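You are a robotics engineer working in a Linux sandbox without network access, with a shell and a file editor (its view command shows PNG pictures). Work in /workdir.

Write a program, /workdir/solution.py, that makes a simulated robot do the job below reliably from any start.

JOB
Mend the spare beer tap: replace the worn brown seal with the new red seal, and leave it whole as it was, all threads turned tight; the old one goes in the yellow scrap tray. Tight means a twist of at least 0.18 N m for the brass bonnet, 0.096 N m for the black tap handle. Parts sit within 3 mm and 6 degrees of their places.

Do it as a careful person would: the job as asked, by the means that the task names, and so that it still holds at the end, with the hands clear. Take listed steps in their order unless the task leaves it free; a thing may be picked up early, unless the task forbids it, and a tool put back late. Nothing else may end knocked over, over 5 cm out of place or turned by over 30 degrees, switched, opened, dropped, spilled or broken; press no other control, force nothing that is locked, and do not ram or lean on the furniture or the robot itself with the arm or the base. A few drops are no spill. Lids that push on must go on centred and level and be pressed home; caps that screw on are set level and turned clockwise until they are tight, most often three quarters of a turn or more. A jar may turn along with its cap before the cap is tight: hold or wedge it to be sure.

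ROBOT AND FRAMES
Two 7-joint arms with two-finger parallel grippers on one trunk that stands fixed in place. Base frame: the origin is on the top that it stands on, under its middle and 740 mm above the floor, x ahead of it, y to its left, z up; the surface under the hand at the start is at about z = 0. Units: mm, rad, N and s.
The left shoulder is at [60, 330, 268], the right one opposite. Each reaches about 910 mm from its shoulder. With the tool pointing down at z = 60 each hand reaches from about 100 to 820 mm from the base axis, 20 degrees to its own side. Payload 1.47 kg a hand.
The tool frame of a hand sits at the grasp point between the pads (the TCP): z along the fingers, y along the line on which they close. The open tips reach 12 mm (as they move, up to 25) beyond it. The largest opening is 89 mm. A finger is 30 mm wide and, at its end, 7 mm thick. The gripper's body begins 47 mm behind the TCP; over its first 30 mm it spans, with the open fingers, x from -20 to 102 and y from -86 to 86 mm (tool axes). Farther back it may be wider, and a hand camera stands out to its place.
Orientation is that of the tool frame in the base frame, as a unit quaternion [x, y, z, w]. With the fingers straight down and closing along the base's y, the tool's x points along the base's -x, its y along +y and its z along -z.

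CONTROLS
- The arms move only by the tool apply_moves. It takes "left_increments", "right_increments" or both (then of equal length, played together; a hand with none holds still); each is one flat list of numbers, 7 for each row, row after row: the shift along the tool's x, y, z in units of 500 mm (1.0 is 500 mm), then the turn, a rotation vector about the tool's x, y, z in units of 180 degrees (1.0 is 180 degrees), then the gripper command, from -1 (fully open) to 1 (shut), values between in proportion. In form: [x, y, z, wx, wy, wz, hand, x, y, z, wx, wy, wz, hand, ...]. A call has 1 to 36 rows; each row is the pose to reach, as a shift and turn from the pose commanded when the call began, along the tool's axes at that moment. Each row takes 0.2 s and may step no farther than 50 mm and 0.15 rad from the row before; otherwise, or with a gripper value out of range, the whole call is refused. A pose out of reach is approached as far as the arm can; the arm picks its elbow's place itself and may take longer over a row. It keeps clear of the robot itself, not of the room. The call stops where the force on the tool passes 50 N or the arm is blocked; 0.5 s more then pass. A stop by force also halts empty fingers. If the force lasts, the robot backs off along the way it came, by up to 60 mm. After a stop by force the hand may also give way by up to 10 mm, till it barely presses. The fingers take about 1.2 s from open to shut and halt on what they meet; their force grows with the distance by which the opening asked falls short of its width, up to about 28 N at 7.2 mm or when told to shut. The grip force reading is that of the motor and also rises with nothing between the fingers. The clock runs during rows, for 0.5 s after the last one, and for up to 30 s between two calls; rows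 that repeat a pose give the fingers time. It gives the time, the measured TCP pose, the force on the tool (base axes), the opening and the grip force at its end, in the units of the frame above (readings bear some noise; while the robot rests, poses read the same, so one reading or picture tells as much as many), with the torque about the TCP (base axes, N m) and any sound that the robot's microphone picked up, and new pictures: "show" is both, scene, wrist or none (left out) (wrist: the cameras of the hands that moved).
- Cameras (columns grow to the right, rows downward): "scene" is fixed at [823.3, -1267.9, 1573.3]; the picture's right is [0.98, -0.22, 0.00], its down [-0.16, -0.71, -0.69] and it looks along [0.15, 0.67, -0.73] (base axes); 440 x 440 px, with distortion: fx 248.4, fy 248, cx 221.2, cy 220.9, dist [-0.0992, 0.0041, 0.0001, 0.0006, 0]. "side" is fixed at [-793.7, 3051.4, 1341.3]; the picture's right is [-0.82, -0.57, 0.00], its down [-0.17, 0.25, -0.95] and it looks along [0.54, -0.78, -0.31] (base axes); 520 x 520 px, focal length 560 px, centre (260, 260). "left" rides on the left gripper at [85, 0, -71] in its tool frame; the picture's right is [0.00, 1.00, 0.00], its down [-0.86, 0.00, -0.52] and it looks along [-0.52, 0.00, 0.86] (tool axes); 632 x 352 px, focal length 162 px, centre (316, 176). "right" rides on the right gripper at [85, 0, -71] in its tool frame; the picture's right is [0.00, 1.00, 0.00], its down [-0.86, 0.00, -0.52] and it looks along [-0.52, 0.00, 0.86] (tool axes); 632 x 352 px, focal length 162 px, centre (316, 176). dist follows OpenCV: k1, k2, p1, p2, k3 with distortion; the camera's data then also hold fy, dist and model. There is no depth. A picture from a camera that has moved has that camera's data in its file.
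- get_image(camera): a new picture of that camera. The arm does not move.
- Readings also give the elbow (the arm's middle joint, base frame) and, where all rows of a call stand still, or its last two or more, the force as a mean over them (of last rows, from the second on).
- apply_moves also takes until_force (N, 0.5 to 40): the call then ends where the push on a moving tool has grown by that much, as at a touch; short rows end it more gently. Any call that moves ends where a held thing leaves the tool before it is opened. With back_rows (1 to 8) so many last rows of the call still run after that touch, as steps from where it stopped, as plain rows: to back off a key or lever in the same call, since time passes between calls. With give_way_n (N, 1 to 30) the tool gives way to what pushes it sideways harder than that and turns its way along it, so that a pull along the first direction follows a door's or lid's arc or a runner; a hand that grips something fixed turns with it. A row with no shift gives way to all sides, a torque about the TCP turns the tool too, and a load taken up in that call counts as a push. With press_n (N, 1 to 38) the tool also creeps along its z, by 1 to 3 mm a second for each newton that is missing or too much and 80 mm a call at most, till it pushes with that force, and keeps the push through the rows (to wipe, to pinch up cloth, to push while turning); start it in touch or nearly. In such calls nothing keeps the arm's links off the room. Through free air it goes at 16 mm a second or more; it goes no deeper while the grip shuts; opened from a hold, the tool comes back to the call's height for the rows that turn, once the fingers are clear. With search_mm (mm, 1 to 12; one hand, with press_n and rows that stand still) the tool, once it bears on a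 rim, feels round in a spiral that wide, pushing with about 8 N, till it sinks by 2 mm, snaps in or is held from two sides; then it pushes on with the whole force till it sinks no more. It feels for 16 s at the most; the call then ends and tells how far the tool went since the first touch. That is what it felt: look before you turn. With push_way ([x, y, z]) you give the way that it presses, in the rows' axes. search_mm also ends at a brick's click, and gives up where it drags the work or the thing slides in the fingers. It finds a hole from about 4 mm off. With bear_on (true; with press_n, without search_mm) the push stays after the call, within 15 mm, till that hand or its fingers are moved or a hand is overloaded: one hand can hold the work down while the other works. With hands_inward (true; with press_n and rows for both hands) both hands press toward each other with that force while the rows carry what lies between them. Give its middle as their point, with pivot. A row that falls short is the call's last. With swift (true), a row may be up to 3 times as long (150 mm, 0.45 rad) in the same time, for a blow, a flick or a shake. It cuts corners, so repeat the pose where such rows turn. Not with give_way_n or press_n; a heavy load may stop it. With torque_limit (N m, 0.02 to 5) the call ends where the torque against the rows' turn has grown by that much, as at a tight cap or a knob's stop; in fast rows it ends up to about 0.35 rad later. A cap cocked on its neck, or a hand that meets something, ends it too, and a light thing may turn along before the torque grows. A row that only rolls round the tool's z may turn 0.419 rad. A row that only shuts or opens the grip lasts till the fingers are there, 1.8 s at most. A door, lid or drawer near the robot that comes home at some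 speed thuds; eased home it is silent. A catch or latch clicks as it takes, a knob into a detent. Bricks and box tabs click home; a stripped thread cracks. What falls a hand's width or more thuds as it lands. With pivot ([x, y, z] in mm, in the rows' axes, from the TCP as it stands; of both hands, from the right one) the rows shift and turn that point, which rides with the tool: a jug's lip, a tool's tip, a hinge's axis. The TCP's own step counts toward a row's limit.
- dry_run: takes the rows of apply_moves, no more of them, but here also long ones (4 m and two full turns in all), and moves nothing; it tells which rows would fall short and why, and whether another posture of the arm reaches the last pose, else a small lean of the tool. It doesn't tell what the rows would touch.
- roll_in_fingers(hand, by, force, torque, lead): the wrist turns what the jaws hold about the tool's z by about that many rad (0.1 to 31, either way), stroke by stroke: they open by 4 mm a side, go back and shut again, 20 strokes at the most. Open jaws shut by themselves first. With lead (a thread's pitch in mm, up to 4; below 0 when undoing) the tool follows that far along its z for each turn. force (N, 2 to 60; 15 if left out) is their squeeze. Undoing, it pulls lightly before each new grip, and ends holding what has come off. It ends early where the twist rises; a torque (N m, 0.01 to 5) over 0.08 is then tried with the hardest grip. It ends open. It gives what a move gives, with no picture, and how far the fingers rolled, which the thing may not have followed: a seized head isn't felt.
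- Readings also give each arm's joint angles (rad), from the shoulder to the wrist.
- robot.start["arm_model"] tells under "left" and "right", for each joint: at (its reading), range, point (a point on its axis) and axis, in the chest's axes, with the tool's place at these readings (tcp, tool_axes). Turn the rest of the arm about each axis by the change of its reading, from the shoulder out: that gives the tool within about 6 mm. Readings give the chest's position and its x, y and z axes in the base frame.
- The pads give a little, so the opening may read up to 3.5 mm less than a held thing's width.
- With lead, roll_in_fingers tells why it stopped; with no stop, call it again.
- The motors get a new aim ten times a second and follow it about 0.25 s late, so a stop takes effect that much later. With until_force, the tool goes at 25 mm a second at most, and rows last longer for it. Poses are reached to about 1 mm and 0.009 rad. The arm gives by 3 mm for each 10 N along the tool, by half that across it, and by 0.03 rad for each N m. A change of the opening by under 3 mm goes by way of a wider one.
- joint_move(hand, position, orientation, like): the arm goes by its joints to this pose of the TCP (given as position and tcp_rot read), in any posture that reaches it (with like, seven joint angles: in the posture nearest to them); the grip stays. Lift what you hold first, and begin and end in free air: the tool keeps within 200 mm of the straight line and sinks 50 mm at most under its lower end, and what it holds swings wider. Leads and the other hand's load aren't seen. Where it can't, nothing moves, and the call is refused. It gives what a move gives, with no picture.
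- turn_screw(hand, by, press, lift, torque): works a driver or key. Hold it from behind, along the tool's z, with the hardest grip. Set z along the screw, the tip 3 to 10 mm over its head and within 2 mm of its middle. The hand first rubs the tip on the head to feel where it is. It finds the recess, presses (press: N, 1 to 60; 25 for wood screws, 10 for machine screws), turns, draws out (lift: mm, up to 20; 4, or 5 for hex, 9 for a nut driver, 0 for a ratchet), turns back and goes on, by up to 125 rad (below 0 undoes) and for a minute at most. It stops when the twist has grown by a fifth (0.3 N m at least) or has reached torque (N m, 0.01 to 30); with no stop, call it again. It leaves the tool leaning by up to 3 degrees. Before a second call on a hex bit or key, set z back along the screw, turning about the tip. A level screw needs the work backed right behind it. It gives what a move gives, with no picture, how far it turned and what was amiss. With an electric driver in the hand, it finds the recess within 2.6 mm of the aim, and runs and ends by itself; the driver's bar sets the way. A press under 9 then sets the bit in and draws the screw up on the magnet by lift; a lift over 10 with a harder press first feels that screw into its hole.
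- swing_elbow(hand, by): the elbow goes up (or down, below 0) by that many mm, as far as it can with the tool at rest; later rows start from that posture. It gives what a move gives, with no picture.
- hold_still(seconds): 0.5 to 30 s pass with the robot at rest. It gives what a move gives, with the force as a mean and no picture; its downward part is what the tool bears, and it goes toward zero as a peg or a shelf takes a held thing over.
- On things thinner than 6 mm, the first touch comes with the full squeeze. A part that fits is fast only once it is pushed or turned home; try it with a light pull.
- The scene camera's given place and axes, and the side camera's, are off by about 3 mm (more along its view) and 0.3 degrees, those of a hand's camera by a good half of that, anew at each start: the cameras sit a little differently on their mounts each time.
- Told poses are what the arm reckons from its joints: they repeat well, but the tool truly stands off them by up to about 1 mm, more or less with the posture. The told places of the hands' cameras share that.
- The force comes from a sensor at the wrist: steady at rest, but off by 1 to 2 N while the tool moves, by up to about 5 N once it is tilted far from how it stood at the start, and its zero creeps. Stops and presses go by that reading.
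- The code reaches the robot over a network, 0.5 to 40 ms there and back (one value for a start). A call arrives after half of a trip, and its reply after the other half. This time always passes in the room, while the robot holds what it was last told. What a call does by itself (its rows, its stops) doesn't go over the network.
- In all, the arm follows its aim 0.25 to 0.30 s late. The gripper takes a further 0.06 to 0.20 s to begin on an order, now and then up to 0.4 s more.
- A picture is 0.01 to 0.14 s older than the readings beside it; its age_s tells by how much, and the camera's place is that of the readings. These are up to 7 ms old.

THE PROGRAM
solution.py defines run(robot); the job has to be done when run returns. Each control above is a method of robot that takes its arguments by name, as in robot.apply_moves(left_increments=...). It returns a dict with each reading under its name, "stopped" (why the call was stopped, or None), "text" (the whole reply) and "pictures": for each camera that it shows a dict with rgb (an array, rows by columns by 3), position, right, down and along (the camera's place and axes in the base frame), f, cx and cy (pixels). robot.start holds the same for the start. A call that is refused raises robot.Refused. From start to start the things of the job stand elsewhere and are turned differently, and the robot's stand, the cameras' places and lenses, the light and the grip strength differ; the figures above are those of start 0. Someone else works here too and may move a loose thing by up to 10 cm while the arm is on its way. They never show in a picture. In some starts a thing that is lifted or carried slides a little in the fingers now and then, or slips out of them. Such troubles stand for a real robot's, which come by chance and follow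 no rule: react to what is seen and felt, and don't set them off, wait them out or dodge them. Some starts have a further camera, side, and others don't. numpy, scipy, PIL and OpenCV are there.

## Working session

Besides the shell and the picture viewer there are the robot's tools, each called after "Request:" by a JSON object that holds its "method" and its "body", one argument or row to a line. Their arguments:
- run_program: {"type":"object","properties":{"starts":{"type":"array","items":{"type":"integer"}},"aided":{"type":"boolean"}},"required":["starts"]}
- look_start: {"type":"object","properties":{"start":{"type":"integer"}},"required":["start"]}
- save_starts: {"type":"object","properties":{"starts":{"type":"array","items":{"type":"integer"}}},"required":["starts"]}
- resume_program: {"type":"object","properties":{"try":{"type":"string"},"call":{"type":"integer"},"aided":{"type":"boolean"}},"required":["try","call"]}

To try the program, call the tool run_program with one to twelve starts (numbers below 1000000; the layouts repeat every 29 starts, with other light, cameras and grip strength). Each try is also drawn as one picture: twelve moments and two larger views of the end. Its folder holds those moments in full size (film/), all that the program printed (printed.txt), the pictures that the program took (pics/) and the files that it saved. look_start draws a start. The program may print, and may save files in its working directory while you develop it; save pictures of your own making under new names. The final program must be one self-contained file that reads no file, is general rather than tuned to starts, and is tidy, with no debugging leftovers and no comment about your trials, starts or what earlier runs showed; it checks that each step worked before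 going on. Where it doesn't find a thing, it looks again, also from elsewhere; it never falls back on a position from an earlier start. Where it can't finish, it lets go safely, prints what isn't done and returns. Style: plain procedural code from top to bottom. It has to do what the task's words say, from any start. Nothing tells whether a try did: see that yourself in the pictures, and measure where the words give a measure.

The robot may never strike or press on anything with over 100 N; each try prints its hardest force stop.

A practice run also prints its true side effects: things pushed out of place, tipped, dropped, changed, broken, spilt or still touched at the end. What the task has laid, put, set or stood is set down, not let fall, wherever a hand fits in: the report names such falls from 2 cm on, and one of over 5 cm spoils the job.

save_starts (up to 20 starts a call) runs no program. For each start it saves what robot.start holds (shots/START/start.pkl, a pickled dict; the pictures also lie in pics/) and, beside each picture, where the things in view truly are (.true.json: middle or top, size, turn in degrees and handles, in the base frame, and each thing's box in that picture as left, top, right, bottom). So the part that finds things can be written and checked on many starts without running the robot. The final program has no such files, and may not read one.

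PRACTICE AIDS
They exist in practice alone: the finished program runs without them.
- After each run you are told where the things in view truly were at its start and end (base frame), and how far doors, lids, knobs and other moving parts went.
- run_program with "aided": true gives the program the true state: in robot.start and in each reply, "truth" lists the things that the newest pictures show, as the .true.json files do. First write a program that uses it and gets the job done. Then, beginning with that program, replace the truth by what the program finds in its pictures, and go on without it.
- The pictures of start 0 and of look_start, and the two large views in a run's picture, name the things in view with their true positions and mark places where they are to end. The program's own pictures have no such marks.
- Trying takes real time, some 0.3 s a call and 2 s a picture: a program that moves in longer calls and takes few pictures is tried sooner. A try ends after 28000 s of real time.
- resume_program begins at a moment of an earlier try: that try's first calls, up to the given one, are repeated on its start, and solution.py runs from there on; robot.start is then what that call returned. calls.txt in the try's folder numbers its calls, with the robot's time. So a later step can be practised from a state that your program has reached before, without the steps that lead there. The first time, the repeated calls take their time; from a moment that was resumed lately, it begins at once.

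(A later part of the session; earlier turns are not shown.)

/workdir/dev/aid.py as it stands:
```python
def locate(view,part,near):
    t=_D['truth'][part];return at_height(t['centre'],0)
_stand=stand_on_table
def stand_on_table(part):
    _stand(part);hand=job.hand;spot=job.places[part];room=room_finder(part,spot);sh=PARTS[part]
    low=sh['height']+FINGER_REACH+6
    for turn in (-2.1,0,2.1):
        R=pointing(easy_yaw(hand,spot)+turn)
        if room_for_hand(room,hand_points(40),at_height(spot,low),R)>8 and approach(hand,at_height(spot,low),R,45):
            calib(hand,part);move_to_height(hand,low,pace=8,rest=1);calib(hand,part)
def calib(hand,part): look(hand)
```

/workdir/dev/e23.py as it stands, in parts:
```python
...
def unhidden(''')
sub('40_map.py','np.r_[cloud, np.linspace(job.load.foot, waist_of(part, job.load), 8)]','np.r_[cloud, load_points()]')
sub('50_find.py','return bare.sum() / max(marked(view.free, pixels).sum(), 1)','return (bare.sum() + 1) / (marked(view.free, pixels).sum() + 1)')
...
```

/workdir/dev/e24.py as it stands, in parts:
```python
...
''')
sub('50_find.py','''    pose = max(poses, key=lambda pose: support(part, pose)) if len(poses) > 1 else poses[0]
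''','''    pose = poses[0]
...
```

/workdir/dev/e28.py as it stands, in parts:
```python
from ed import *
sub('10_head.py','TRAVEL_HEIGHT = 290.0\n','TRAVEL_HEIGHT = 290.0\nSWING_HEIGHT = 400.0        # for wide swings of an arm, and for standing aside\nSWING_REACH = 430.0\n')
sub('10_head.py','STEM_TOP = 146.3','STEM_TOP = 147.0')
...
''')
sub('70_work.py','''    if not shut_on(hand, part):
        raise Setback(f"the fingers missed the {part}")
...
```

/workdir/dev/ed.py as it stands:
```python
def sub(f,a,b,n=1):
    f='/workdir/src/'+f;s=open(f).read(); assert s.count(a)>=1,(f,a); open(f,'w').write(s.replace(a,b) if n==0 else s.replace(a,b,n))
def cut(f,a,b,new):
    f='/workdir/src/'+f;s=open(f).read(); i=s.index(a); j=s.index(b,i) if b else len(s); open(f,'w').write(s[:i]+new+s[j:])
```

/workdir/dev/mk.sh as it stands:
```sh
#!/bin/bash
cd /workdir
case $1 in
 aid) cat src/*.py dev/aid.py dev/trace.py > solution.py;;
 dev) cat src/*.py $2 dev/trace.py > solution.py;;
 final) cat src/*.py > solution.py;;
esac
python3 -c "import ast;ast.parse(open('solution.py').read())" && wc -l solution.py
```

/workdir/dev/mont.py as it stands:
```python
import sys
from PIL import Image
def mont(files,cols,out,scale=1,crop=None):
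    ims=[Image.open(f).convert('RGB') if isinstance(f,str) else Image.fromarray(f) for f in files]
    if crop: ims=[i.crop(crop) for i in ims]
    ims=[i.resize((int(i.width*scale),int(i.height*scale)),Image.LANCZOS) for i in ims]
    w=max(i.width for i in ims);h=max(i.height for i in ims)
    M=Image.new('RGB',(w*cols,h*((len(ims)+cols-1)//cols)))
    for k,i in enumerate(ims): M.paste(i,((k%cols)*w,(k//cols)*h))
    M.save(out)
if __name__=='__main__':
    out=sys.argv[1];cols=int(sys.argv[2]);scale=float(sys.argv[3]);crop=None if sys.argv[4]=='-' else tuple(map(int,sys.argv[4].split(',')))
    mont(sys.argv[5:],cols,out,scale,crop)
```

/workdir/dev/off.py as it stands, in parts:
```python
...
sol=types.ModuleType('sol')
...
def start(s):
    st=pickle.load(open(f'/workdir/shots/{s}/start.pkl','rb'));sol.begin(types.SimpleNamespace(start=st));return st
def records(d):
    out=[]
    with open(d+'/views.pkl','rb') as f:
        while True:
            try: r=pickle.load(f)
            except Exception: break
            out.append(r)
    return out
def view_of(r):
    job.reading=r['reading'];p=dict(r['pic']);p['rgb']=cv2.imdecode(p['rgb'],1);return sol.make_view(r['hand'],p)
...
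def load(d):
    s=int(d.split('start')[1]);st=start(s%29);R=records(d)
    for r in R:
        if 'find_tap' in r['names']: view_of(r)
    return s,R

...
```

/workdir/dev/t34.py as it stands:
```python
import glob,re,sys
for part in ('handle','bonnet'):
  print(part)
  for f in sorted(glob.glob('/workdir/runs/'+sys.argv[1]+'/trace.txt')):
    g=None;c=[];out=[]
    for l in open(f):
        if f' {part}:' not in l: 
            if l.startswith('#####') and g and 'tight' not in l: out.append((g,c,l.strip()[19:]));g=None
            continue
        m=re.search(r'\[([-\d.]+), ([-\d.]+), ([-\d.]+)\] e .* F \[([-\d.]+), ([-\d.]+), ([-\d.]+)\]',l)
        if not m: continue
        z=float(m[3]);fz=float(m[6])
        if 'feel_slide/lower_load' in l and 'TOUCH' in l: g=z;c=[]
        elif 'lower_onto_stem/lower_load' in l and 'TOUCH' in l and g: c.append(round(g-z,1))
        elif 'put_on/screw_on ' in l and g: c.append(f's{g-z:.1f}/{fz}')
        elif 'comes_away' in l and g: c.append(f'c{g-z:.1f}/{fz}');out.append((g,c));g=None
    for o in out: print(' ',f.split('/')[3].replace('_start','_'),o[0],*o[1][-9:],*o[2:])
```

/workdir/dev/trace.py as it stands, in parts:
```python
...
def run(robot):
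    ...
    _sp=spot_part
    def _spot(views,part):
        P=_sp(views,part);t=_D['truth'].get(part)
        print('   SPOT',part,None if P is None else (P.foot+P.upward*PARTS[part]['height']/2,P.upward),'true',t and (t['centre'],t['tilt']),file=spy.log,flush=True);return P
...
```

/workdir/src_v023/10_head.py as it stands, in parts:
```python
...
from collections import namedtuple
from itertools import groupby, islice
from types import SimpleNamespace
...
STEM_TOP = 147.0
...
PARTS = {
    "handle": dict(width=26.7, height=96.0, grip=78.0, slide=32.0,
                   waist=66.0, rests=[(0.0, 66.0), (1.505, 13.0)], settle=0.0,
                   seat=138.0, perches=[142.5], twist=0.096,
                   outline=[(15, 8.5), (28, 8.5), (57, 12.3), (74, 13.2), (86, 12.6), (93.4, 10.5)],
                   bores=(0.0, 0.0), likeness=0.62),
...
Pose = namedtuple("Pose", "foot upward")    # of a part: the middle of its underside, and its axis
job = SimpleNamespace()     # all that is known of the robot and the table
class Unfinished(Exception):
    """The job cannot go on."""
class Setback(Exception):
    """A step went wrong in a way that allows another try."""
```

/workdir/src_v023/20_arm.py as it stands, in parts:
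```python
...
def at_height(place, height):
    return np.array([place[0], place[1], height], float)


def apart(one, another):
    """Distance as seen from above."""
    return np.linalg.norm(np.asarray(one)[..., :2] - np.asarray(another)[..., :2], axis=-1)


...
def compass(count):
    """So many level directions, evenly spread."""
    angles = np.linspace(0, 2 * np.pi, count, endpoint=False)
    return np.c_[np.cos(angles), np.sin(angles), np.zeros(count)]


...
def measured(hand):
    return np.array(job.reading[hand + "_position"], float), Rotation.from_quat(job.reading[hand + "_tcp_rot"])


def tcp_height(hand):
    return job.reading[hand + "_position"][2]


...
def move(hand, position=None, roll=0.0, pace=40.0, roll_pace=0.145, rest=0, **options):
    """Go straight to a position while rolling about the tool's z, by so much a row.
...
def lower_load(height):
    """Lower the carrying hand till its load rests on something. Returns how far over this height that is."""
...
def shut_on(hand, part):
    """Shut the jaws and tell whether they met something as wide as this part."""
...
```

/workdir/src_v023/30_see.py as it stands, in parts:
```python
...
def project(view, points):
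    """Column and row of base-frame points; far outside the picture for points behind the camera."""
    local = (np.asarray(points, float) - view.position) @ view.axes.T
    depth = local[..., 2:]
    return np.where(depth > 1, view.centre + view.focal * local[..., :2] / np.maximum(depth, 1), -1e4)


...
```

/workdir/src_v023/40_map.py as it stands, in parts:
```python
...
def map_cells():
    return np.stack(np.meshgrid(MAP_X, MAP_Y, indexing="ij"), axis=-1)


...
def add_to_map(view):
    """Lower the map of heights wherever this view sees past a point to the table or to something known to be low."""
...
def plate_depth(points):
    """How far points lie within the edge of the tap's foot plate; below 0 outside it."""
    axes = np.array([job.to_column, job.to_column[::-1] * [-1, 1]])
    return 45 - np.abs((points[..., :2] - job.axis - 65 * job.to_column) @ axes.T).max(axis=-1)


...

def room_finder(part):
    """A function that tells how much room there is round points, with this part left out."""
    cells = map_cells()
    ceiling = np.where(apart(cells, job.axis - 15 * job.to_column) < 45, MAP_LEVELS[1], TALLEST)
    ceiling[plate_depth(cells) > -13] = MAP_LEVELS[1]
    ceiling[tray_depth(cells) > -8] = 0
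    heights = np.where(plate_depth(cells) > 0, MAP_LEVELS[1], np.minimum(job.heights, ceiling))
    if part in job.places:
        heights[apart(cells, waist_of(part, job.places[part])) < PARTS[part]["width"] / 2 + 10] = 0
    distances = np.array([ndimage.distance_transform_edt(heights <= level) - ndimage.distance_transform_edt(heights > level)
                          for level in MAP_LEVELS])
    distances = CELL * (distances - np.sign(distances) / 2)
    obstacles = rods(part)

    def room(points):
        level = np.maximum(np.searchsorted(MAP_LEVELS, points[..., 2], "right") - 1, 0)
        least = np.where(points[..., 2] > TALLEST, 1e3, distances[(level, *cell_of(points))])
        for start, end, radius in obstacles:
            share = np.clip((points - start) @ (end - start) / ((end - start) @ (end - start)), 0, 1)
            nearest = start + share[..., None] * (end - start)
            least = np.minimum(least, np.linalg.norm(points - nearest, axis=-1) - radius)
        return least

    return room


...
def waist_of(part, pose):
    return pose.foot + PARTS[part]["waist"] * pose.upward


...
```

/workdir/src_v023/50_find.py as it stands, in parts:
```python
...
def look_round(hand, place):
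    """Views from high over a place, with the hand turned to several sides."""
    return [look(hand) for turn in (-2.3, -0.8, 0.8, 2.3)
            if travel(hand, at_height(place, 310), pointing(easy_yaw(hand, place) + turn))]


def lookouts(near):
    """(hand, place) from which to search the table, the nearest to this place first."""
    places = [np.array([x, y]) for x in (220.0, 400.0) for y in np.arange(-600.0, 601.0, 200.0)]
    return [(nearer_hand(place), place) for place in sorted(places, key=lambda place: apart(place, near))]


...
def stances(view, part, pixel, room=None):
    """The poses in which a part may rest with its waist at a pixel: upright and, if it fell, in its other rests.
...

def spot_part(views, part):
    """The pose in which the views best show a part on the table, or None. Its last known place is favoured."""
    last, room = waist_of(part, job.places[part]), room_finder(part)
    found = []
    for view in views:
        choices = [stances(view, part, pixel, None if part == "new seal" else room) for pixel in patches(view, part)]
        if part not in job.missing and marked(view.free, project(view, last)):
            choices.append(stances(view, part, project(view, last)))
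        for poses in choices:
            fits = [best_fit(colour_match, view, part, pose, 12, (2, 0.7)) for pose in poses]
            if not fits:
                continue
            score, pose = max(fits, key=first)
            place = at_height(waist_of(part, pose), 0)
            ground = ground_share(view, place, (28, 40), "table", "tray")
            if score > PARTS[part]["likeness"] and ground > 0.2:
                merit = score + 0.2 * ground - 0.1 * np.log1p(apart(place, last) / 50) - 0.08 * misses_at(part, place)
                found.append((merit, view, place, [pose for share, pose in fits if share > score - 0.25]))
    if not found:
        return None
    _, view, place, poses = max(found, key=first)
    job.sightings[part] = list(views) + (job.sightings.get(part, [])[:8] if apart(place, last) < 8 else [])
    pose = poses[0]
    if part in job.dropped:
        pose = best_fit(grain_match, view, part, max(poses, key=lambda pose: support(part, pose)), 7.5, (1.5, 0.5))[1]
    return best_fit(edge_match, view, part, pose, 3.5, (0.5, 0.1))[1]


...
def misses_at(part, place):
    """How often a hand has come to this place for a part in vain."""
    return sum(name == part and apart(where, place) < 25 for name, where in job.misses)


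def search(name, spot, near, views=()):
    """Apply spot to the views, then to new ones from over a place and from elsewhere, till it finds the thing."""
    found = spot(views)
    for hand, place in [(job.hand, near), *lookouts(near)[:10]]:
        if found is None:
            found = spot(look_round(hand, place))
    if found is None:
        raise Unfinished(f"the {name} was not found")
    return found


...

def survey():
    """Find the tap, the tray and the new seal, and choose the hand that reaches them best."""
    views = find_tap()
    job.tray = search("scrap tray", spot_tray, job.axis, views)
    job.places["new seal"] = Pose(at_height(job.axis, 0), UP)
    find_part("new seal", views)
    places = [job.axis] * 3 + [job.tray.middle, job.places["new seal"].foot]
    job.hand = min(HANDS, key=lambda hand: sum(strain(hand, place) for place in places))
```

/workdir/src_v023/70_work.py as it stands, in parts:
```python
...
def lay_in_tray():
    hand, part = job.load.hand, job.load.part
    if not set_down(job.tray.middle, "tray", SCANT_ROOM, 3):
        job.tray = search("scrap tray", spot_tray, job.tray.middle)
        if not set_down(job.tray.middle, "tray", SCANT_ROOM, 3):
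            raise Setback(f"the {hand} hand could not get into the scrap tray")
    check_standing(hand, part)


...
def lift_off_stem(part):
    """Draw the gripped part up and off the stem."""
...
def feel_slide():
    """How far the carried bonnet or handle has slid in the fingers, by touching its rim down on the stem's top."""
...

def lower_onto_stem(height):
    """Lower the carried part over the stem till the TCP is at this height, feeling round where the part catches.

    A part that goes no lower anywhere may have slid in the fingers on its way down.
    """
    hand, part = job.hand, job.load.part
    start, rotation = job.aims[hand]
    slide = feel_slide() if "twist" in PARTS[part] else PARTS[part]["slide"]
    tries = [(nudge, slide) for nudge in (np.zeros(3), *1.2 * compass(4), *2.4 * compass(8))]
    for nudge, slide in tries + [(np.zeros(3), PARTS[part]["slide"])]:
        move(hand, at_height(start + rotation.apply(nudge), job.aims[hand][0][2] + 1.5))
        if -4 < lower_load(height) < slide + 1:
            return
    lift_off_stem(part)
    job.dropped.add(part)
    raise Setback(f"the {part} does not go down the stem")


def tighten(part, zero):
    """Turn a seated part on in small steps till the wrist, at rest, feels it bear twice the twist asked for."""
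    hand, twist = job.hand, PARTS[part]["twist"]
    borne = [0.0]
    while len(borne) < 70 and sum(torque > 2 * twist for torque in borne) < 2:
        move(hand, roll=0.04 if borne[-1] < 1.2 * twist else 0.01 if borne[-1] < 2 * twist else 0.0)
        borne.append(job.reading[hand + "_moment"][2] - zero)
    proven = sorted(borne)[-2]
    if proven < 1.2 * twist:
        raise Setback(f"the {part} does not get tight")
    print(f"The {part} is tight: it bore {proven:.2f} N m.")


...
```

```bash
cd /workdir; python3 dev/t34.py '024_start97'; for s in 98 103; do f=runs/024_start$s/trace.txt; n=$(grep -n "does not go down" $f | head -1 | cut -d: -f1); sed -n "$((n-75)),$((n+14))p" $f | grep -E "TOUCH|SPOT|PIC|shut_on|joint_move" | sed -E 's/ e [-0-9.]+ [-0-9.]+//; s/Mz [-0-9.]+ //; s/[a-z_]+\///g' | cut -c1-125 | awk 'NR<12 || NR%2==0 || /PIC|SPOT/'; echo; done
```

```text
handle
  024_97 226.4 0.1 0.2 0.2 0.2 0.0 s0.0/1.7 s0.0/3.2 s0.0/2.4 c-2.6/-1.3
  024_97 225.2 5.1 s5.1/2.3 s6.2/2.6 s6.2/0.6 c6.1/-6.1
bonnet
  024_97 176.9 41.5 s41.5/1.8 s42.8/2.2 s42.8/-0.2 c42.8/-6.7
198 PIC l new seal:look true [355.0, 165.0, 4.0] yaw -168.0 tilt 0 in tool [ 1.  -1.3 81.8]
   SPOT new seal (array([354.35, 164.49,   4.  ]), array([0., 0., 1.])) true ([355.0, 165.0, 4.0], 0)
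200 PIC l new seal:look true [355.0, 165.0, 4.0] yaw -168.0 tilt 0 in tool [ 0.8 -0.3 34.3]
   SPOT new seal (array([353.51, 164.81,   4.  ]), array([0., 0., 1.])) true ([355.0, 165.0, 4.0], 0)
203 369.5 l new seal:set_jaws [353.2, 164.4, 26.5] F [0.3, -0.7, 0.1] op 20.8 24.9  
207 377.6 l new seal:joint_move [330.8, 40.2, 290.4] F [0.3, -0.5, 0.2] op 20.8 24.4  
211 386.1 l new seal:lower_load [329.0, 39.6, 163.0] F [-0.2, -0.3, 0.5] op 20.8 24.7 TOUCH 
213 388.0 l new seal:lower_load [329.4, 39.5, 163.3] F [-0.3, -0.3, 0.2] op 20.8 25.2 TOUCH 
215 390.1 l new seal:lower_load [330.0, 39.4, 164.0] F [-0.4, -0.5, 0.4] op 20.8 24.8 TOUCH 
217 392.0 l new seal:lower_load [330.0, 39.5, 164.0] F [-0.7, -0.6, 0.1] op 20.8 25.0 TOUCH 
219 393.9 l new seal:lower_load [330.0, 38.8, 164.2] F [-0.9, 0.3, 0.0] op 20.8 25.7 TOUCH 
221 395.9 l new seal:lower_load [329.9, 38.6, 164.3] F [-0.5, 0.3, 0.0] op 20.8 24.8 TOUCH 
225 399.9 l new seal:lower_load [329.3, 39.5, 163.2] F [0.0, -0.7, 0.1] op 20.8 24.7 TOUCH 
229 403.7 l new seal:lower_load [329.7, 40.8, 164.7] F [-0.1, -1.1, -0.4] op 20.8 24.9 TOUCH 
233 407.3 l new seal:lower_load [330.2, 40.1, 164.8] F [-4.4, 0.1, 1.1] op 20.8 25.7 TOUCH 
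237 411.3 l new seal:lower_load [330.2, 38.8, 163.9] F [0.1, -0.2, 0.2] op 20.8 24.7 TOUCH 
241 415.2 l new seal:lower_load [329.5, 38.2, 164.6] F [-0.3, 0.2, -0.3] op 20.8 25.2 TOUCH 
245 418.7 l new seal:lower_load [328.2, 37.7, 166.1] F [0.5, 0.6, -0.6] op 20.8 25.0 TOUCH 
249 423.3 l new seal:lower_load [327.8, 38.5, 163.2] F [0.3, -0.4, 0.3] op 20.8 25.0 TOUCH 
253 427.6 l new seal:lower_load [328.1, 40.3, 162.8] F [0.3, -1.5, 0.3] op 20.8 24.7 TOUCH 
257 431.6 l new seal:lower_load [329.2, 41.9, 164.2] F [-0.8, -3.6, -0.2] op 20.8 25.1 TOUCH 
261 435.2 l new seal:lower_load [329.6, 41.5, 164.4] F [-2.1, -3.2, 0.0] op 20.8 25.1 TOUCH 
265 439.2 l new seal:lower_load [330.0, 40.6, 164.2] F [-0.5, -1.4, -0.2] op 20.8 24.6 TOUCH 
273 PIC l new seal:look true [170.0, -22.0, 63.0] yaw 128.0 tilt 1 in tool [ 2.   0.3 22.8]
278 PIC l new seal:look true [170.0, -23.0, 4.0] yaw 128.0 tilt 0 in tool [ 3.   0.1 77.3]
   SPOT new seal (array([170.18, -23.07,   4.  ]), array([0., 0., 1.])) true ([170.0, -23.0, 4.0], 0)

232 PIC l washer:look true [350.0, -110.0, 4.0] yaw 161.0 tilt 0 in tool [ 0.1  1.2 82.3]
   SPOT washer (array([ 350.95, -109.5 ,    4.  ]), array([0., 0., 1.])) true ([350.0, -110.0, 4.0], 0)
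234 PIC l washer:look true [350.0, -110.0, 4.0] yaw 161.0 tilt 0 in tool [ 0.5  1.5 34.9]
   SPOT washer (array([ 350.34, -108.99,    4.  ]), array([0., 0., 1.])) true ([350.0, -110.0, 4.0], 0)
237 423.1 l washer:set_jaws [350.0, -108.8, 26.4] F [-0.2, -0.1, 0.6] op 22.0 27.5  
241 431.0 l washer:joint_move [330.5, 90.4, 290.0] F [-0.2, 0.3, 0.2] op 22.0 27.8  
245 439.3 l washer:lower_load [330.3, 90.5, 162.8] F [-0.4, 0.3, 0.8] op 22.0 28.0 TOUCH 
247 441.4 l washer:lower_load [330.0, 90.4, 162.6] F [-0.6, 0.0, 0.7] op 22.0 28.2 TOUCH 
249 443.2 l washer:lower_load [331.1, 90.8, 163.9] F [-0.7, 0.0, 0.4] op 22.0 27.9 TOUCH 
251 445.2 l washer:lower_load [331.1, 90.2, 163.9] F [-1.0, 0.5, 1.3] op 22.0 28.3 TOUCH 
253 447.1 l washer:lower_load [330.9, 89.0, 164.5] F [-1.4, 0.7, 0.4] op 22.0 27.9 TOUCH 
255 449.0 l washer:lower_load [330.7, 88.9, 165.0] F [-0.7, 1.3, 0.5] op 22.0 28.1 TOUCH 
259 453.3 l washer:lower_load [329.8, 89.3, 162.8] F [-0.4, 0.2, 0.8] op 22.0 27.2 TOUCH 
263 457.3 l washer:lower_load [330.9, 90.6, 163.5] F [-0.4, -0.3, 0.7] op 22.0 27.9 TOUCH 
267 461.0 l washer:lower_load [331.3, 90.1, 163.6] F [-4.2, 0.9, 2.0] op 22.0 28.3 TOUCH 
271 464.8 l washer:lower_load [331.4, 89.3, 163.6] F [-0.6, 0.5, 0.7] op 22.0 28.4 TOUCH 
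275 468.9 l washer:lower_load [330.3, 88.4, 163.7] F [-1.1, 1.4, 0.7] op 22.0 27.7 TOUCH 
279 472.9 l washer:lower_load [329.4, 88.1, 163.7] F [-0.4, 0.2, 0.5] op 22.0 28.6 TOUCH 
283 477.3 l washer:lower_load [328.2, 89.7, 163.3] F [0.4, 0.1, 0.9] op 22.0 28.4 TOUCH 
287 481.6 l washer:lower_load [328.8, 90.8, 163.2] F [0.3, -0.2, 1.3] op 22.0 27.4 TOUCH 
291 485.7 l washer:lower_load [329.3, 91.8, 163.7] F [-0.1, -3.6, 0.7] op 22.0 27.4 TOUCH 
295 489.9 l washer:lower_load [330.6, 91.7, 163.9] F [-1.8, -3.6, 1.3] op 22.0 27.9 TOUCH 
299 493.6 l washer:lower_load [330.8, 91.6, 163.8] F [-2.7, -1.4, 1.4] op 22.0 27.7 TOUCH 
304 503.0 l washer:joint_move [330.7, -90.4, 290.2] F [-0.3, 0.0, 0.5] op 22.0 27.8  
309 PIC l washer:look true [329.0, -90.0, 63.0] yaw 57.0 tilt 0 in tool [ 1.3 -0.3 22.4]
311 514.5 l washer:lower_load [330.5, -90.0, 26.4] F [-0.3, 0.2, 1.2] op 22.0 28.2 TOUCH 
314 PIC l washer:look true [329.0, -90.0, 4.0] yaw 57.0 tilt 0 in tool [ 1.4 -0.4 77.5]
   SPOT washer (array([329.54, -89.65,   4.  ]), array([0., 0., 1.])) true ([329.0, -90.0, 4.0], 0)
```

```bash
cd /workdir; cat > dev/t36.py <<'EOF'
import glob,re,sys,collections
import numpy as np
res=collections.defaultdict(list)
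for f in sorted(glob.glob('/workdir/runs/'+sys.argv[1]+'/trace.txt')):
    run,s=f.split('/')[3].split('_start');cur=None
    for l in open(f):
        m=re.search(r' (new seal|washer):.*lower_onto_stem/lower_load \[([-\d.]+), ([-\d.]+), ([-\d.]+)\].*TOUCH',l)
        if m:
            if cur is None: cur=[];res[run].append((s,m[1],cur))
            cur.append([float(m[i]) for i in (2,3,4)])
        elif 'lower_onto_stem' not in l: cur=None
for run,L in res.items():
    print(run,len(L),' '.join(f"{s}{p[0]}:{len(c)}" for s,p,c in L if len(c)>2))
    if len(sys.argv)>2:
        for s,p,c in L:
            if 2<len(c)<20: print('   ',s,p,[ (round((x+25)%50-25-5*((x%50)>20)*0 ,1),round((y+35)%50-25,1),z) for x,y,z in np.array(c)-[30,0,0]])
EOF
python3 dev/t36.py '0[12]*'; python3 dev/t36.py '02*' v | sed 's/np.float64//g; s/[()]//g' | cut -c1-330
```

```text
016 8 17n:9 17w:9 21n:5 21w:5
017 12 10n:3 21n:7 21w:3 4w:3 8n:9 8w:22
018 12 0n:7 1w:7 17n:7 5w:7
019 24 32n:3 42n:3
021 8 56n:7 56w:7
023 24 55n:3 87w:7 91n:7 93n:7 95n:7
024 25 103n:7 103w:29 106n:7 106w:21 107w:7 108w:7 98n:28
021 8 56n:7 56w:7
    56 new seal [0.4, -0.4, 163.0, 0.6, -0.4, 163.5, 1.4, -0.3, 164.1, 1.2, -0.1, 163.9, 0.9, -1.3, 163.8, 0.6, -1.4, 163.9, -0.6, -0.3, 134.7]
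    56 washer [0.2, -0.3, 162.8, 0.6, 0.0, 163.0, 1.5, -0.6, 163.8, 1.5, -0.4, 163.5, 0.4, -1.3, 163.1, 0.3, -0.8, 163.1, -0.8, -0.1, 142.2]
023 24 55n:3 87w:7 91n:7 93n:7 95n:7
    55 new seal [0.6, 0.1, 163.1, 0.5, 0.2, 163.5, 0.8, 0.2, 135.4]
    87 washer [-0.9, -0.5, 163.5, -1.1, -0.5, 163.4, -0.2, -0.4, 164.2, -0.3, -0.6, 164.1, -0.9, -1.7, 164.2, -0.9, -1.5, 164.2, -2.1, -0.6, 142.9]
    91 new seal [0.4, 0.0, 162.6, 0.4, 0.2, 162.8, 1.4, 0.2, 163.8, 1.1, 0.1, 163.7, -0.1, -0.3, 162.5, 0.6, -1.2, 163.7, -0.7, 0.2, 134.5]
    93 new seal [0.0, -0.1, 162.4, 0.1, -0.1, 162.7, 0.9, -0.1, 163.6, 0.9, -0.2, 163.4, 0.5, -1.4, 163.5, 0.2, -1.2, 163.2, -1.3, 0.3, 134.3]
    95 new seal [-0.4, -0.5, 162.8, 0.1, -0.5, 163.0, 0.7, -0.6, 163.4, 0.6, -0.7, 163.3, -0.1, -1.9, 163.1, -0.2, -1.8, 163.3, -1.2, -0.5, 134.1]
024 25 103n:7 103w:29 106n:7 106w:21 107w:7 108w:7 98n:28
    103 new seal [0.7, 0.2, 163.1, 0.4, -0.2, 162.7, 1.2, 0.0, 163.5, 1.2, 0.0, 163.7, 0.4, -1.2, 163.6, 0.4, -1.4, 163.4, -0.9, -0.1, 134.3]
    106 new seal [-0.6, 0.0, 163.2, -0.7, 0.4, 163.1, 0.1, 0.4, 164.1, 0.3, 0.3, 164.2, -1.1, -0.5, 163.5, -0.3, -0.3, 163.7, -1.5, 0.1, 135.0]
    107 washer [0.1, -0.1, 163.2, -0.1, -0.1, 163.0, 1.1, -0.1, 164.2, 1.3, -0.1, 164.2, 0.1, -0.8, 163.5, 0.1, -1.1, 163.6, -1.0, -0.2, 142.7]
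    108 washer [1.2, 0.7, 162.4, 1.2, 0.9, 162.5, 2.0, 0.7, 163.6, 2.0, 0.5, 163.5, 0.4, -1.1, 163.3, 0.7, -0.7, 163.5, -0.2, 0.3, 142.4]
```

```bash
cd /workdir; f=runs/024_start103/trace.txt; grep -E "^(23[5-9]|24[0-9]|25[0-9]) " $f | sed -E 's/Mz [-0-9.]+ //; s/[a-z_]+\///g' | cut -c1-140; tail -2 $f; grep -E "washer:.*lower_onto" $f | tail -4 | sed -E 's/Mz [-0-9.]+ //; s/[a-z_]+\///g'; echo; f=runs/024_start97/trace.txt; grep -E "handle:(pick_up|put_on|lower_onto)" $f | grep -E "TOUCH|PIC|shut_on" | head -34 | sed -E 's/Mz [-0-9.]+ //; s/[a-z_]+\///g' | awk 'NR<6||NR%2' | cut -c1-140
```

```text
235 419.6 l washer:pick_up [350.2, -109.5, 38.9] e 0.0 105.0 F [0.0, -0.2, 0.5] op 35.2 0.1  
236 421.7 l washer:pick_up [349.9, -108.7, 26.3] e 0.0 105.1 F [-0.1, -0.1, 0.2] op 35.2 0.1  
237 423.1 l washer:set_jaws [350.0, -108.8, 26.4] e 0.0 105.1 F [-0.2, -0.1, 0.6] op 22.0 27.5  
238 426.7 l washer:draw_out [349.8, -108.8, 86.7] e 0.1 105.1 F [-0.4, 0.1, 0.3] op 22.0 28.6  
239 427.6 l washer:withdraw [350.7, -108.8, 116.7] e 0.0 105.1 F [-0.3, 0.3, 0.3] op 22.0 27.7  
240 429.6 l washer:withdraw [351.1, -109.1, 290.2] e 0.0 105.1 F [0.0, -0.1, 0.4] op 22.0 27.7  
241 431.0 l washer:joint_move [330.5, 90.4, 290.0] e 0.2 138.7 F [-0.2, 0.3, 0.2] op 22.0 27.8  
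242 432.2 l washer:go_over_tap [330.7, 90.2, 289.6] e -0.0 -177.9 F [-0.2, 0.1, 0.3] op 22.0 27.3  
243 434.0 l washer:go_over_tap [330.1, 90.5, 189.6] e 0.1 -178.2 F [-0.3, -0.3, 0.4] op 22.0 28.0  
244 434.7 l washer:lower_onto_stem [329.8, 90.4, 190.6] e -0.0 -178.1 F [-0.3, 0.0, 0.3] op 22.0 27.9  
245 439.3 l washer:lower_load [330.3, 90.5, 162.8] e -0.0 -178.1 F [-0.4, 0.3, 0.8] op 22.0 28.0 TOUCH 
246 440.1 l washer:lower_load [330.1, 90.3, 163.9] e -0.0 -178.1 F [-0.5, -0.1, 0.4] op 22.0 27.8  
247 441.4 l washer:lower_load [330.0, 90.4, 162.6] e -0.0 -178.1 F [-0.6, 0.0, 0.7] op 22.0 28.2 TOUCH 
248 442.2 l washer:lower_onto_stem [331.2, 90.7, 164.2] e -0.1 -178.2 F [-2.5, -0.4, -0.2] op 22.0 28.2  
249 443.2 l washer:lower_load [331.1, 90.8, 163.9] e -0.0 -178.1 F [-0.7, 0.0, 0.4] op 22.0 27.9 TOUCH 
250 444.0 l washer:lower_load [331.2, 90.8, 164.2] e -0.1 -178.2 F [-2.7, -0.8, -0.1] op 22.0 28.3  
251 445.2 l washer:lower_load [331.1, 90.2, 163.9] e -0.0 -178.1 F [-1.0, 0.5, 1.3] op 22.0 28.3 TOUCH 
252 446.0 l washer:lower_onto_stem [331.0, 89.1, 164.6] e -0.1 -178.1 F [-1.4, 2.4, -0.2] op 22.0 27.7  
253 447.1 l washer:lower_load [330.9, 89.0, 164.5] e -0.0 -178.1 F [-1.4, 0.7, 0.4] op 22.0 27.9 TOUCH 
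254 447.9 l washer:lower_load [330.7, 88.8, 164.8] e -0.1 -178.1 F [-1.7, 2.6, -0.4] op 22.0 27.5  
255 449.0 l washer:lower_load [330.7, 88.9, 165.0] e -0.0 -178.1 F [-0.7, 1.3, 0.5] op 22.0 28.1 TOUCH 
256 449.8 l washer:lower_onto_stem [330.5, 89.4, 166.7] e 0.1 -178.2 F [-0.3, -0.1, 0.4] op 22.0 27.6  
257 451.4 l washer:lower_load [329.5, 89.6, 162.4] e -0.0 -178.1 F [-0.2, 0.3, 0.4] op 22.0 27.9 TOUCH 
258 452.2 l washer:lower_load [329.3, 89.6, 164.3] e -0.0 -178.1 F [-0.5, 0.1, 0.4] op 22.0 28.1  
259 453.3 l washer:lower_load [329.8, 89.3, 162.8] e -0.0 -178.1 F [-0.4, 0.2, 0.8] op 22.0 27.2 TOUCH 
shifts {'right': array([ 0.16, -1.22, -1.88]), 'left': array([-0.11, -1.93, -0.95])} axis [330.54  90.09]
cpu 10
301 495.5 l washer:lower_load [330.9, 91.3, 163.8] e -0.8 -177.8 F [-2.7, -1.4, 1.6] op 22.0 28.0 TOUCH 
302 497.3 l washer:draw_out [332.8, 91.6, 186.0] e -0.7 -177.7 F [-0.3, 0.4, 0.6] op 22.0 28.1  
335 549.4 l washer:lower_onto_stem [330.2, 90.3, 191.3] e -0.1 -178.2 F [-0.6, 0.1, 0.5] op 22.0 27.8  
336 556.5 l washer:lower_load [330.8, 89.8, 142.5] e -0.1 -178.2 F [-0.5, 0.4, 1.6] op 22.0 27.4 TOUCH 

349 PIC r handle:look true [490.0, 120.0, 48.0] yaw 178.0 tilt 0 in tool [-0.6 -0.2 89.8]
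351 PIC r handle:look true [490.0, 120.0, 48.0] yaw 178.0 tilt 0 in tool [-1.1  1.1 78.9]
354 640.4 r handle:set_jaws [490.4, 120.9, 78.3] e 0.1 -135.0 F [0.2, -0.2, -0.6] op 26.4 27.9  
362 659.1 r handle:lower_load [328.1, 46.5, 226.4] e 0.0 16.2 F [0.6, -0.6, -0.4] op 26.4 27.7 TOUCH 
365 662.3 r handle:lower_load [330.0, 40.0, 226.4] e -0.0 16.2 F [0.3, -0.7, -0.4] op 26.4 27.9 TOUCH 
369 666.5 r handle:lower_load [328.6, 40.6, 226.3] e 0.0 16.2 F [0.6, -0.4, -0.7] op 26.4 28.1 TOUCH 
373 670.8 r handle:lower_load [329.0, 41.7, 226.4] e 0.0 16.2 F [0.5, -0.2, -0.5] op 26.4 27.8 TOUCH 
377 675.0 r handle:lower_load [331.1, 41.1, 226.3] e 0.0 16.2 F [0.1, -0.2, -0.5] op 26.4 27.7 TOUCH 
381 679.3 r handle:lower_load [330.4, 38.9, 226.3] e 0.0 16.2 F [0.3, -0.4, -0.4] op 26.4 28.0 TOUCH 
385 683.9 r handle:lower_load [326.8, 39.3, 223.9] e 0.1 16.2 F [0.3, -0.3, -1.4] op 26.4 27.9 TOUCH 
389 687.9 r handle:lower_load [327.9, 41.3, 226.3] e 0.0 16.2 F [0.2, 0.0, -0.9] op 26.4 28.2 TOUCH 
393 692.1 r handle:lower_load [329.5, 42.7, 226.2] e 0.0 16.2 F [0.4, 0.0, -0.3] op 26.4 28.2 TOUCH 
397 696.4 r handle:lower_load [331.3, 42.7, 226.3] e -0.0 16.2 F [0.5, -0.2, -0.4] op 26.4 27.8 TOUCH 
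401 700.6 r handle:lower_load [332.5, 41.1, 226.4] e 0.0 16.2 F [0.3, 0.0, -0.2] op 26.4 27.7 TOUCH 
405 704.9 r handle:lower_load [332.1, 39.4, 226.4] e -0.0 16.2 F [0.6, 0.0, -0.5] op 26.4 28.1 TOUCH 
409 709.1 r handle:lower_load [330.8, 38.3, 226.3] e -0.0 16.2 F [0.1, -0.4, -0.5] op 26.4 27.8 TOUCH 
413 713.2 r handle:lower_load [329.2, 38.4, 226.2] e -0.0 16.2 F [0.7, -0.2, -0.3] op 26.4 27.6 TOUCH 
417 717.5 r handle:lower_load [330.0, 40.3, 226.2] e -0.0 16.2 F [0.4, -0.4, -0.6] op 26.4 28.0 TOUCH 
447 PIC r handle:look true [348.0, -103.0, 48.0] yaw -165.0 tilt 0 in tool [-0.6  0.5 89.9]
```

```bash
cd /workdir; cat > dev/t37.py <<'EOF'
import glob,re,sys,collections
import numpy as np
res=collections.defaultdict(list)
for f in sorted(glob.glob('/workdir/runs/'+sys.argv[1]+'/trace.txt')):
    last=None
    for l in open(f):
        m=re.match(r'   SPOT (.*?) \(array\(\[(.*?)\]\).*true \(\[(.*?)\]',l)
        if m: last=(m[1],np.array(eval(m[3]))-np.array(eval(m[2])))
        m=re.search(r' (\w) .*pick_up/shut_on.* e ([-\d.]+) ([-\d.]+)',l)
        if m and last and abs(float(m[2]))<2:
            a=np.radians(float(m[3]));x=-np.array([np.cos(a),np.sin(a)]);y=np.array([-np.sin(a),np.cos(a)])
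            res[last[0],m[1]].append((last[1][:2]@x,last[1][:2]@y));last=None
for k,v in sorted(res.items()): print(k,len(v),np.mean(v,0).round(2),np.std(v,0).round(2),np.abs(v).max(0).round(1))
EOF
python3 dev/t37.py '0[12][91234]_*'; cd dev; python3 - <<'EOF'
from off import *
R=records('/workdir/runs/024_start105')
start(105%29)
ims=[]
for n in (227,229,231,233):
    r=[r for r in R if r['n']==n][0];v=view_of(r)
    c=sol.project(v,[370,-70,5]).astype(int)
    im=cv2.copyMakeBorder(v.rgb,80,80,80,80,0)[c[1]+20:c[1]+140,c[0]+20:c[0]+140]
    ims.append(cv2.resize(im,None,fx=3,fy=3,interpolation=cv2.INTER_CUBIC))
cv2.imwrite('/workdir/view/w105.png',np.hstack(ims)[...,::-1])
EOF
```

```text
('bonnet', 'l') 27 [-0.01  0.15] [0.58 0.72] [1.  1.4]
('bonnet', 'r') 14 [-0.13 -0.11] [0.68 0.59] [1.5 1.1]
('handle', 'l') 24 [-0.47  0.06] [0.57 0.76] [2. 2.]
('handle', 'r') 16 [-0.46 -0.08] [0.64 0.43] [1.3 0.8]
('new seal', 'l') 27 [ 0.29 -0.03] [0.73 0.65] [1.4 1.6]
('new seal', 'r') 15 [1.06 1.25] [3.09 5.5 ] [12.3 21.7]
('washer', 'l') 27 [ 0.21 -0.15] [0.63 0.56] [1.6 1.3]
('washer', 'r') 15 [-0.01 -0.16] [0.78 0.46] [1.7 0.9]
```

View /workdir/view/w105.png

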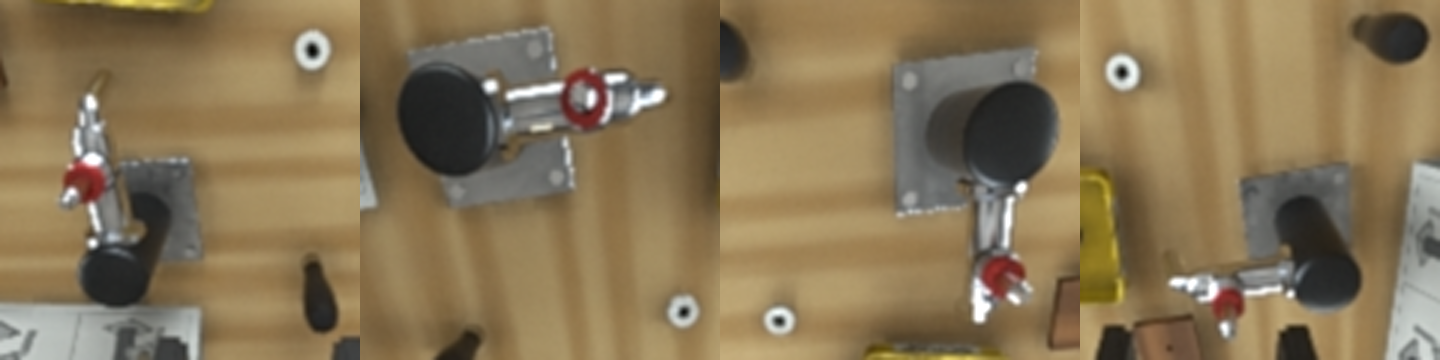

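```bash
cd /workdir/dev; cat t19.py; cat > e29.py <<'EOF'
from ed import *
cut('70_work.py','def lower_onto_stem','def tighten','''def lower_onto_stem(height):
    """Lower the carried part over the stem till the TCP is at this height.

    Where the part catches, the hand feels round the lowest place so far, or in widening circles while
    the part stands flat on the stem's top. A part that goes no lower may have slid in the fingers.
    """
    hand, part = job.hand, job.load.part
    shape = PARTS[part]
    centre, rotation = job.aims[hand]
    slide = feel_slide() if "twist" in shape else shape["slide"]
    overs, places, radius = [], [], 0.0
    while len(overs) < 26:
        for nudge in -radius * compass(max(1, round(4 * radius))):
            move(hand, at_height(centre + rotation.apply(nudge), job.aims[hand][0][2] + 2))
            overs.append(lower_load(height))
            places.append(measured(hand)[0])
            if -4 < overs[-1] < slide + 1:
                return
        if np.ptp(overs) < 0.8 and tcp_height(hand) > STEM_TOP + shape["grip"] - 1:
            radius += 1.1
        else:
            centre, radius = places[np.argmin(overs)], 0.9
    move(hand, at_height(centre, job.aims[hand][0][2] + 2))
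    if not -4 < lower_load(height) < shape["slide"] + 1:
        lift_off_stem(part)
        job.dropped.add(part)
        raise Setback(f"the {part} does not go down the stem")


''')
sub('50_find.py','''def spot_part(views, part):
    """The pose in which the views best show a part on the table, or None. Its last known place is favoured."""
    last, room = waist_of(part, job.places[part]), room_finder(part)
''','''def spot_part(views, part, wary=True):
    """The pose in which the views best show a part on the table, or None. Its last known place is favoured.

    When wary, a part that has been handled is looked for only where the table was bare before.
    """
    last = waist_of(part, job.places[part])
    room = room_finder(part) if wary and part != "new seal" else None
''')
sub('50_find.py','stances(view, part, pixel, None if part == "new seal" else room)','stances(view, part, pixel, room)')
sub('50_find.py','''            if score > PARTS[part]["likeness"] and ground > 0.2:
''','''            if score > PARTS[part]["likeness"] and ground > 0.2 and not (wary and is_decoy(part, place)):
''')
cut('50_find.py','def search','def survey','''def is_decoy(part, place):
    """Whether what looks like a missing part at this place is likely something else, such as the pale foot plate."""
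    return part in job.missing and (misses_at(part, place) > 2 or part == "washer" and plate_depth(place) > 0)


def search(name, spots, near, views=()):
    """Find a thing by the first of these ways that spots it: in the views, from over a place, or from elsewhere."""
    for spot in spots:
        found = spot(views)
        for hand, place in [(job.hand, near), *lookouts(near)[:10]]:
            if found is None:
                found = spot(look_round(hand, place))
        if found is not None:
            return found
    raise Unfinished(f"the {name} was not found")


def find_tray(near, views=()):
    job.tray = search("scrap tray", [spot_tray], near, views)


def find_part(part, views=()):
    spots = [partial(spot_part, part=part, wary=wary) for wary in (True, False)]
    job.places[part] = search(part, spots, job.places[part].foot, views)
    job.missing.discard(part)


''')
sub('10_head.py','from itertools','from functools import partial\nfrom itertools')
sub('50_find.py','job.tray = search("scrap tray", spot_tray, job.axis, views)','find_tray(job.axis, views)')
sub('50_find.py','''    find_part("new seal", views)
''','''    find_part("new seal", views)
    job.heights[footprint("new seal")] = 0
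''')
sub('70_work.py','job.tray = search("scrap tray", spot_tray, job.tray.middle)','find_tray(job.tray.middle)',0)
sub('40_map.py','''        heights[apart(cells, waist_of(part, job.places[part])) < PARTS[part]["width"] / 2 + 10] = 0
''','''        heights[footprint(part)] = 0
''')
sub('40_map.py','def room_finder','''def footprint(part):
    """Mask of the map's cells that a loose part hides."""
    return apart(map_cells(), waist_of(part, job.places[part])) < PARTS[part]["width"] / 2 + 10


def room_finder''')
EOF
cat > t38.py <<'EOF'
from off import *
R=records('/workdir/runs/024_start105');start(105%29)
job.axis=np.array([330.,-110]);job.to_column=np.array([1.,0]);job.hand='left'
for r in R:
    if 'find_tap' in r['names']: sol.add_to_map(view_of(r))
V=[view_of(r) for r in R if r['n'] in (227,229,231,233)];r=[r for r in R if r['n']==227][0]
job.tray=types.SimpleNamespace(**r['tray']);job.places={k:sol.Pose(v,r['ups'][k]) for k,v in r['places'].items()};job.missing={'washer'};job.on_tap=set()
print('room there',sol.room_finder('washer')(np.array([[279.,31,10]])))
print('wary',sol.spot_part(V,'washer'));print('lenient',sol.spot_part(V,'washer',False))
job.places['new seal']=sol.Pose(np.array([269.,27,0]),sol.UP);job.heights[sol.footprint('new seal')]=0;del job.places['new seal']
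print('wary, cleared',sol.spot_part(V,'washer'))
EOF
python3 e29.py; sed -i 's/def _spot(views,part):/def _spot(views,part,wary=True):/; s/P=_sp(views,part);/P=_sp(views,part,wary);/' trace.py; python3 t38.py
```

```text
# replay all spot_part calls of dropped parts from recorded runs
from off import *
import itertools
pat=sys.argv[1];show=[]
for d in allruns(pat):
    s,R,V=surveyed(d)
    groups=[];
    for r in R:
        if r['part'] not in sol.PARTS or r['held'] or r['part'] not in r['places']: continue
        far='look_round' in r['names']
        if far and groups and groups[-1][0] and len(groups[-1][1])<4 and r['n']-groups[-1][1][-1]['n']<=2: groups[-1][1].append(r)
        else: groups.append((far,[r]))
    for far,G in groups:
        r=G[-1];part=r['part'];t=r['truth'].get(part)
        if not t or (len(sys.argv)>2 and part!=sys.argv[2]): continue
        job.places={k:sol.Pose(r['places'][k],r['ups'][k]) for k in r['places']};job.on_tap=set();job.dropped={part};job.missing={part} if far else set();job.sightings={}
        job.camera_shifts[r['hand']]=r['shift']
        vs=[view_of(x) for x in G];t0=time.time();P=sol.spot_part(vs,part)
        if P is None: print(s,r['n'],far,part,'NONE',t['centre'],t['tilt']);continue
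        c=P.foot+P.upward*sol.PARTS[part]['height']/2;tilt=np.degrees(np.arccos(np.clip(P.upward[2],-1,1)))
        print(s,r['n'],'far' if far else 'near',part,'err',(c-t['centre'])[:2].round(1),f"tilt {tilt:.0f}/{t['tilt']} head {np.degrees(sol.heading(P.upward)):.0f}/{t['yaw']}",f'{time.time()-t0:.1f}s','WRONG' if abs(tilt-t['tilt'])>30 else '')
room there [-2.]
wary None
lenient Pose(foot=array([279.77,  29.24,   0.  ]), upward=array([0., 0., 1.]))
wary, cleared Pose(foot=array([279.77,  29.24,   0.  ]), upward=array([0., 0., 1.]))
```

```bash
cd /workdir; dev/mk.sh dev
```

```text
1539 solution.py
```

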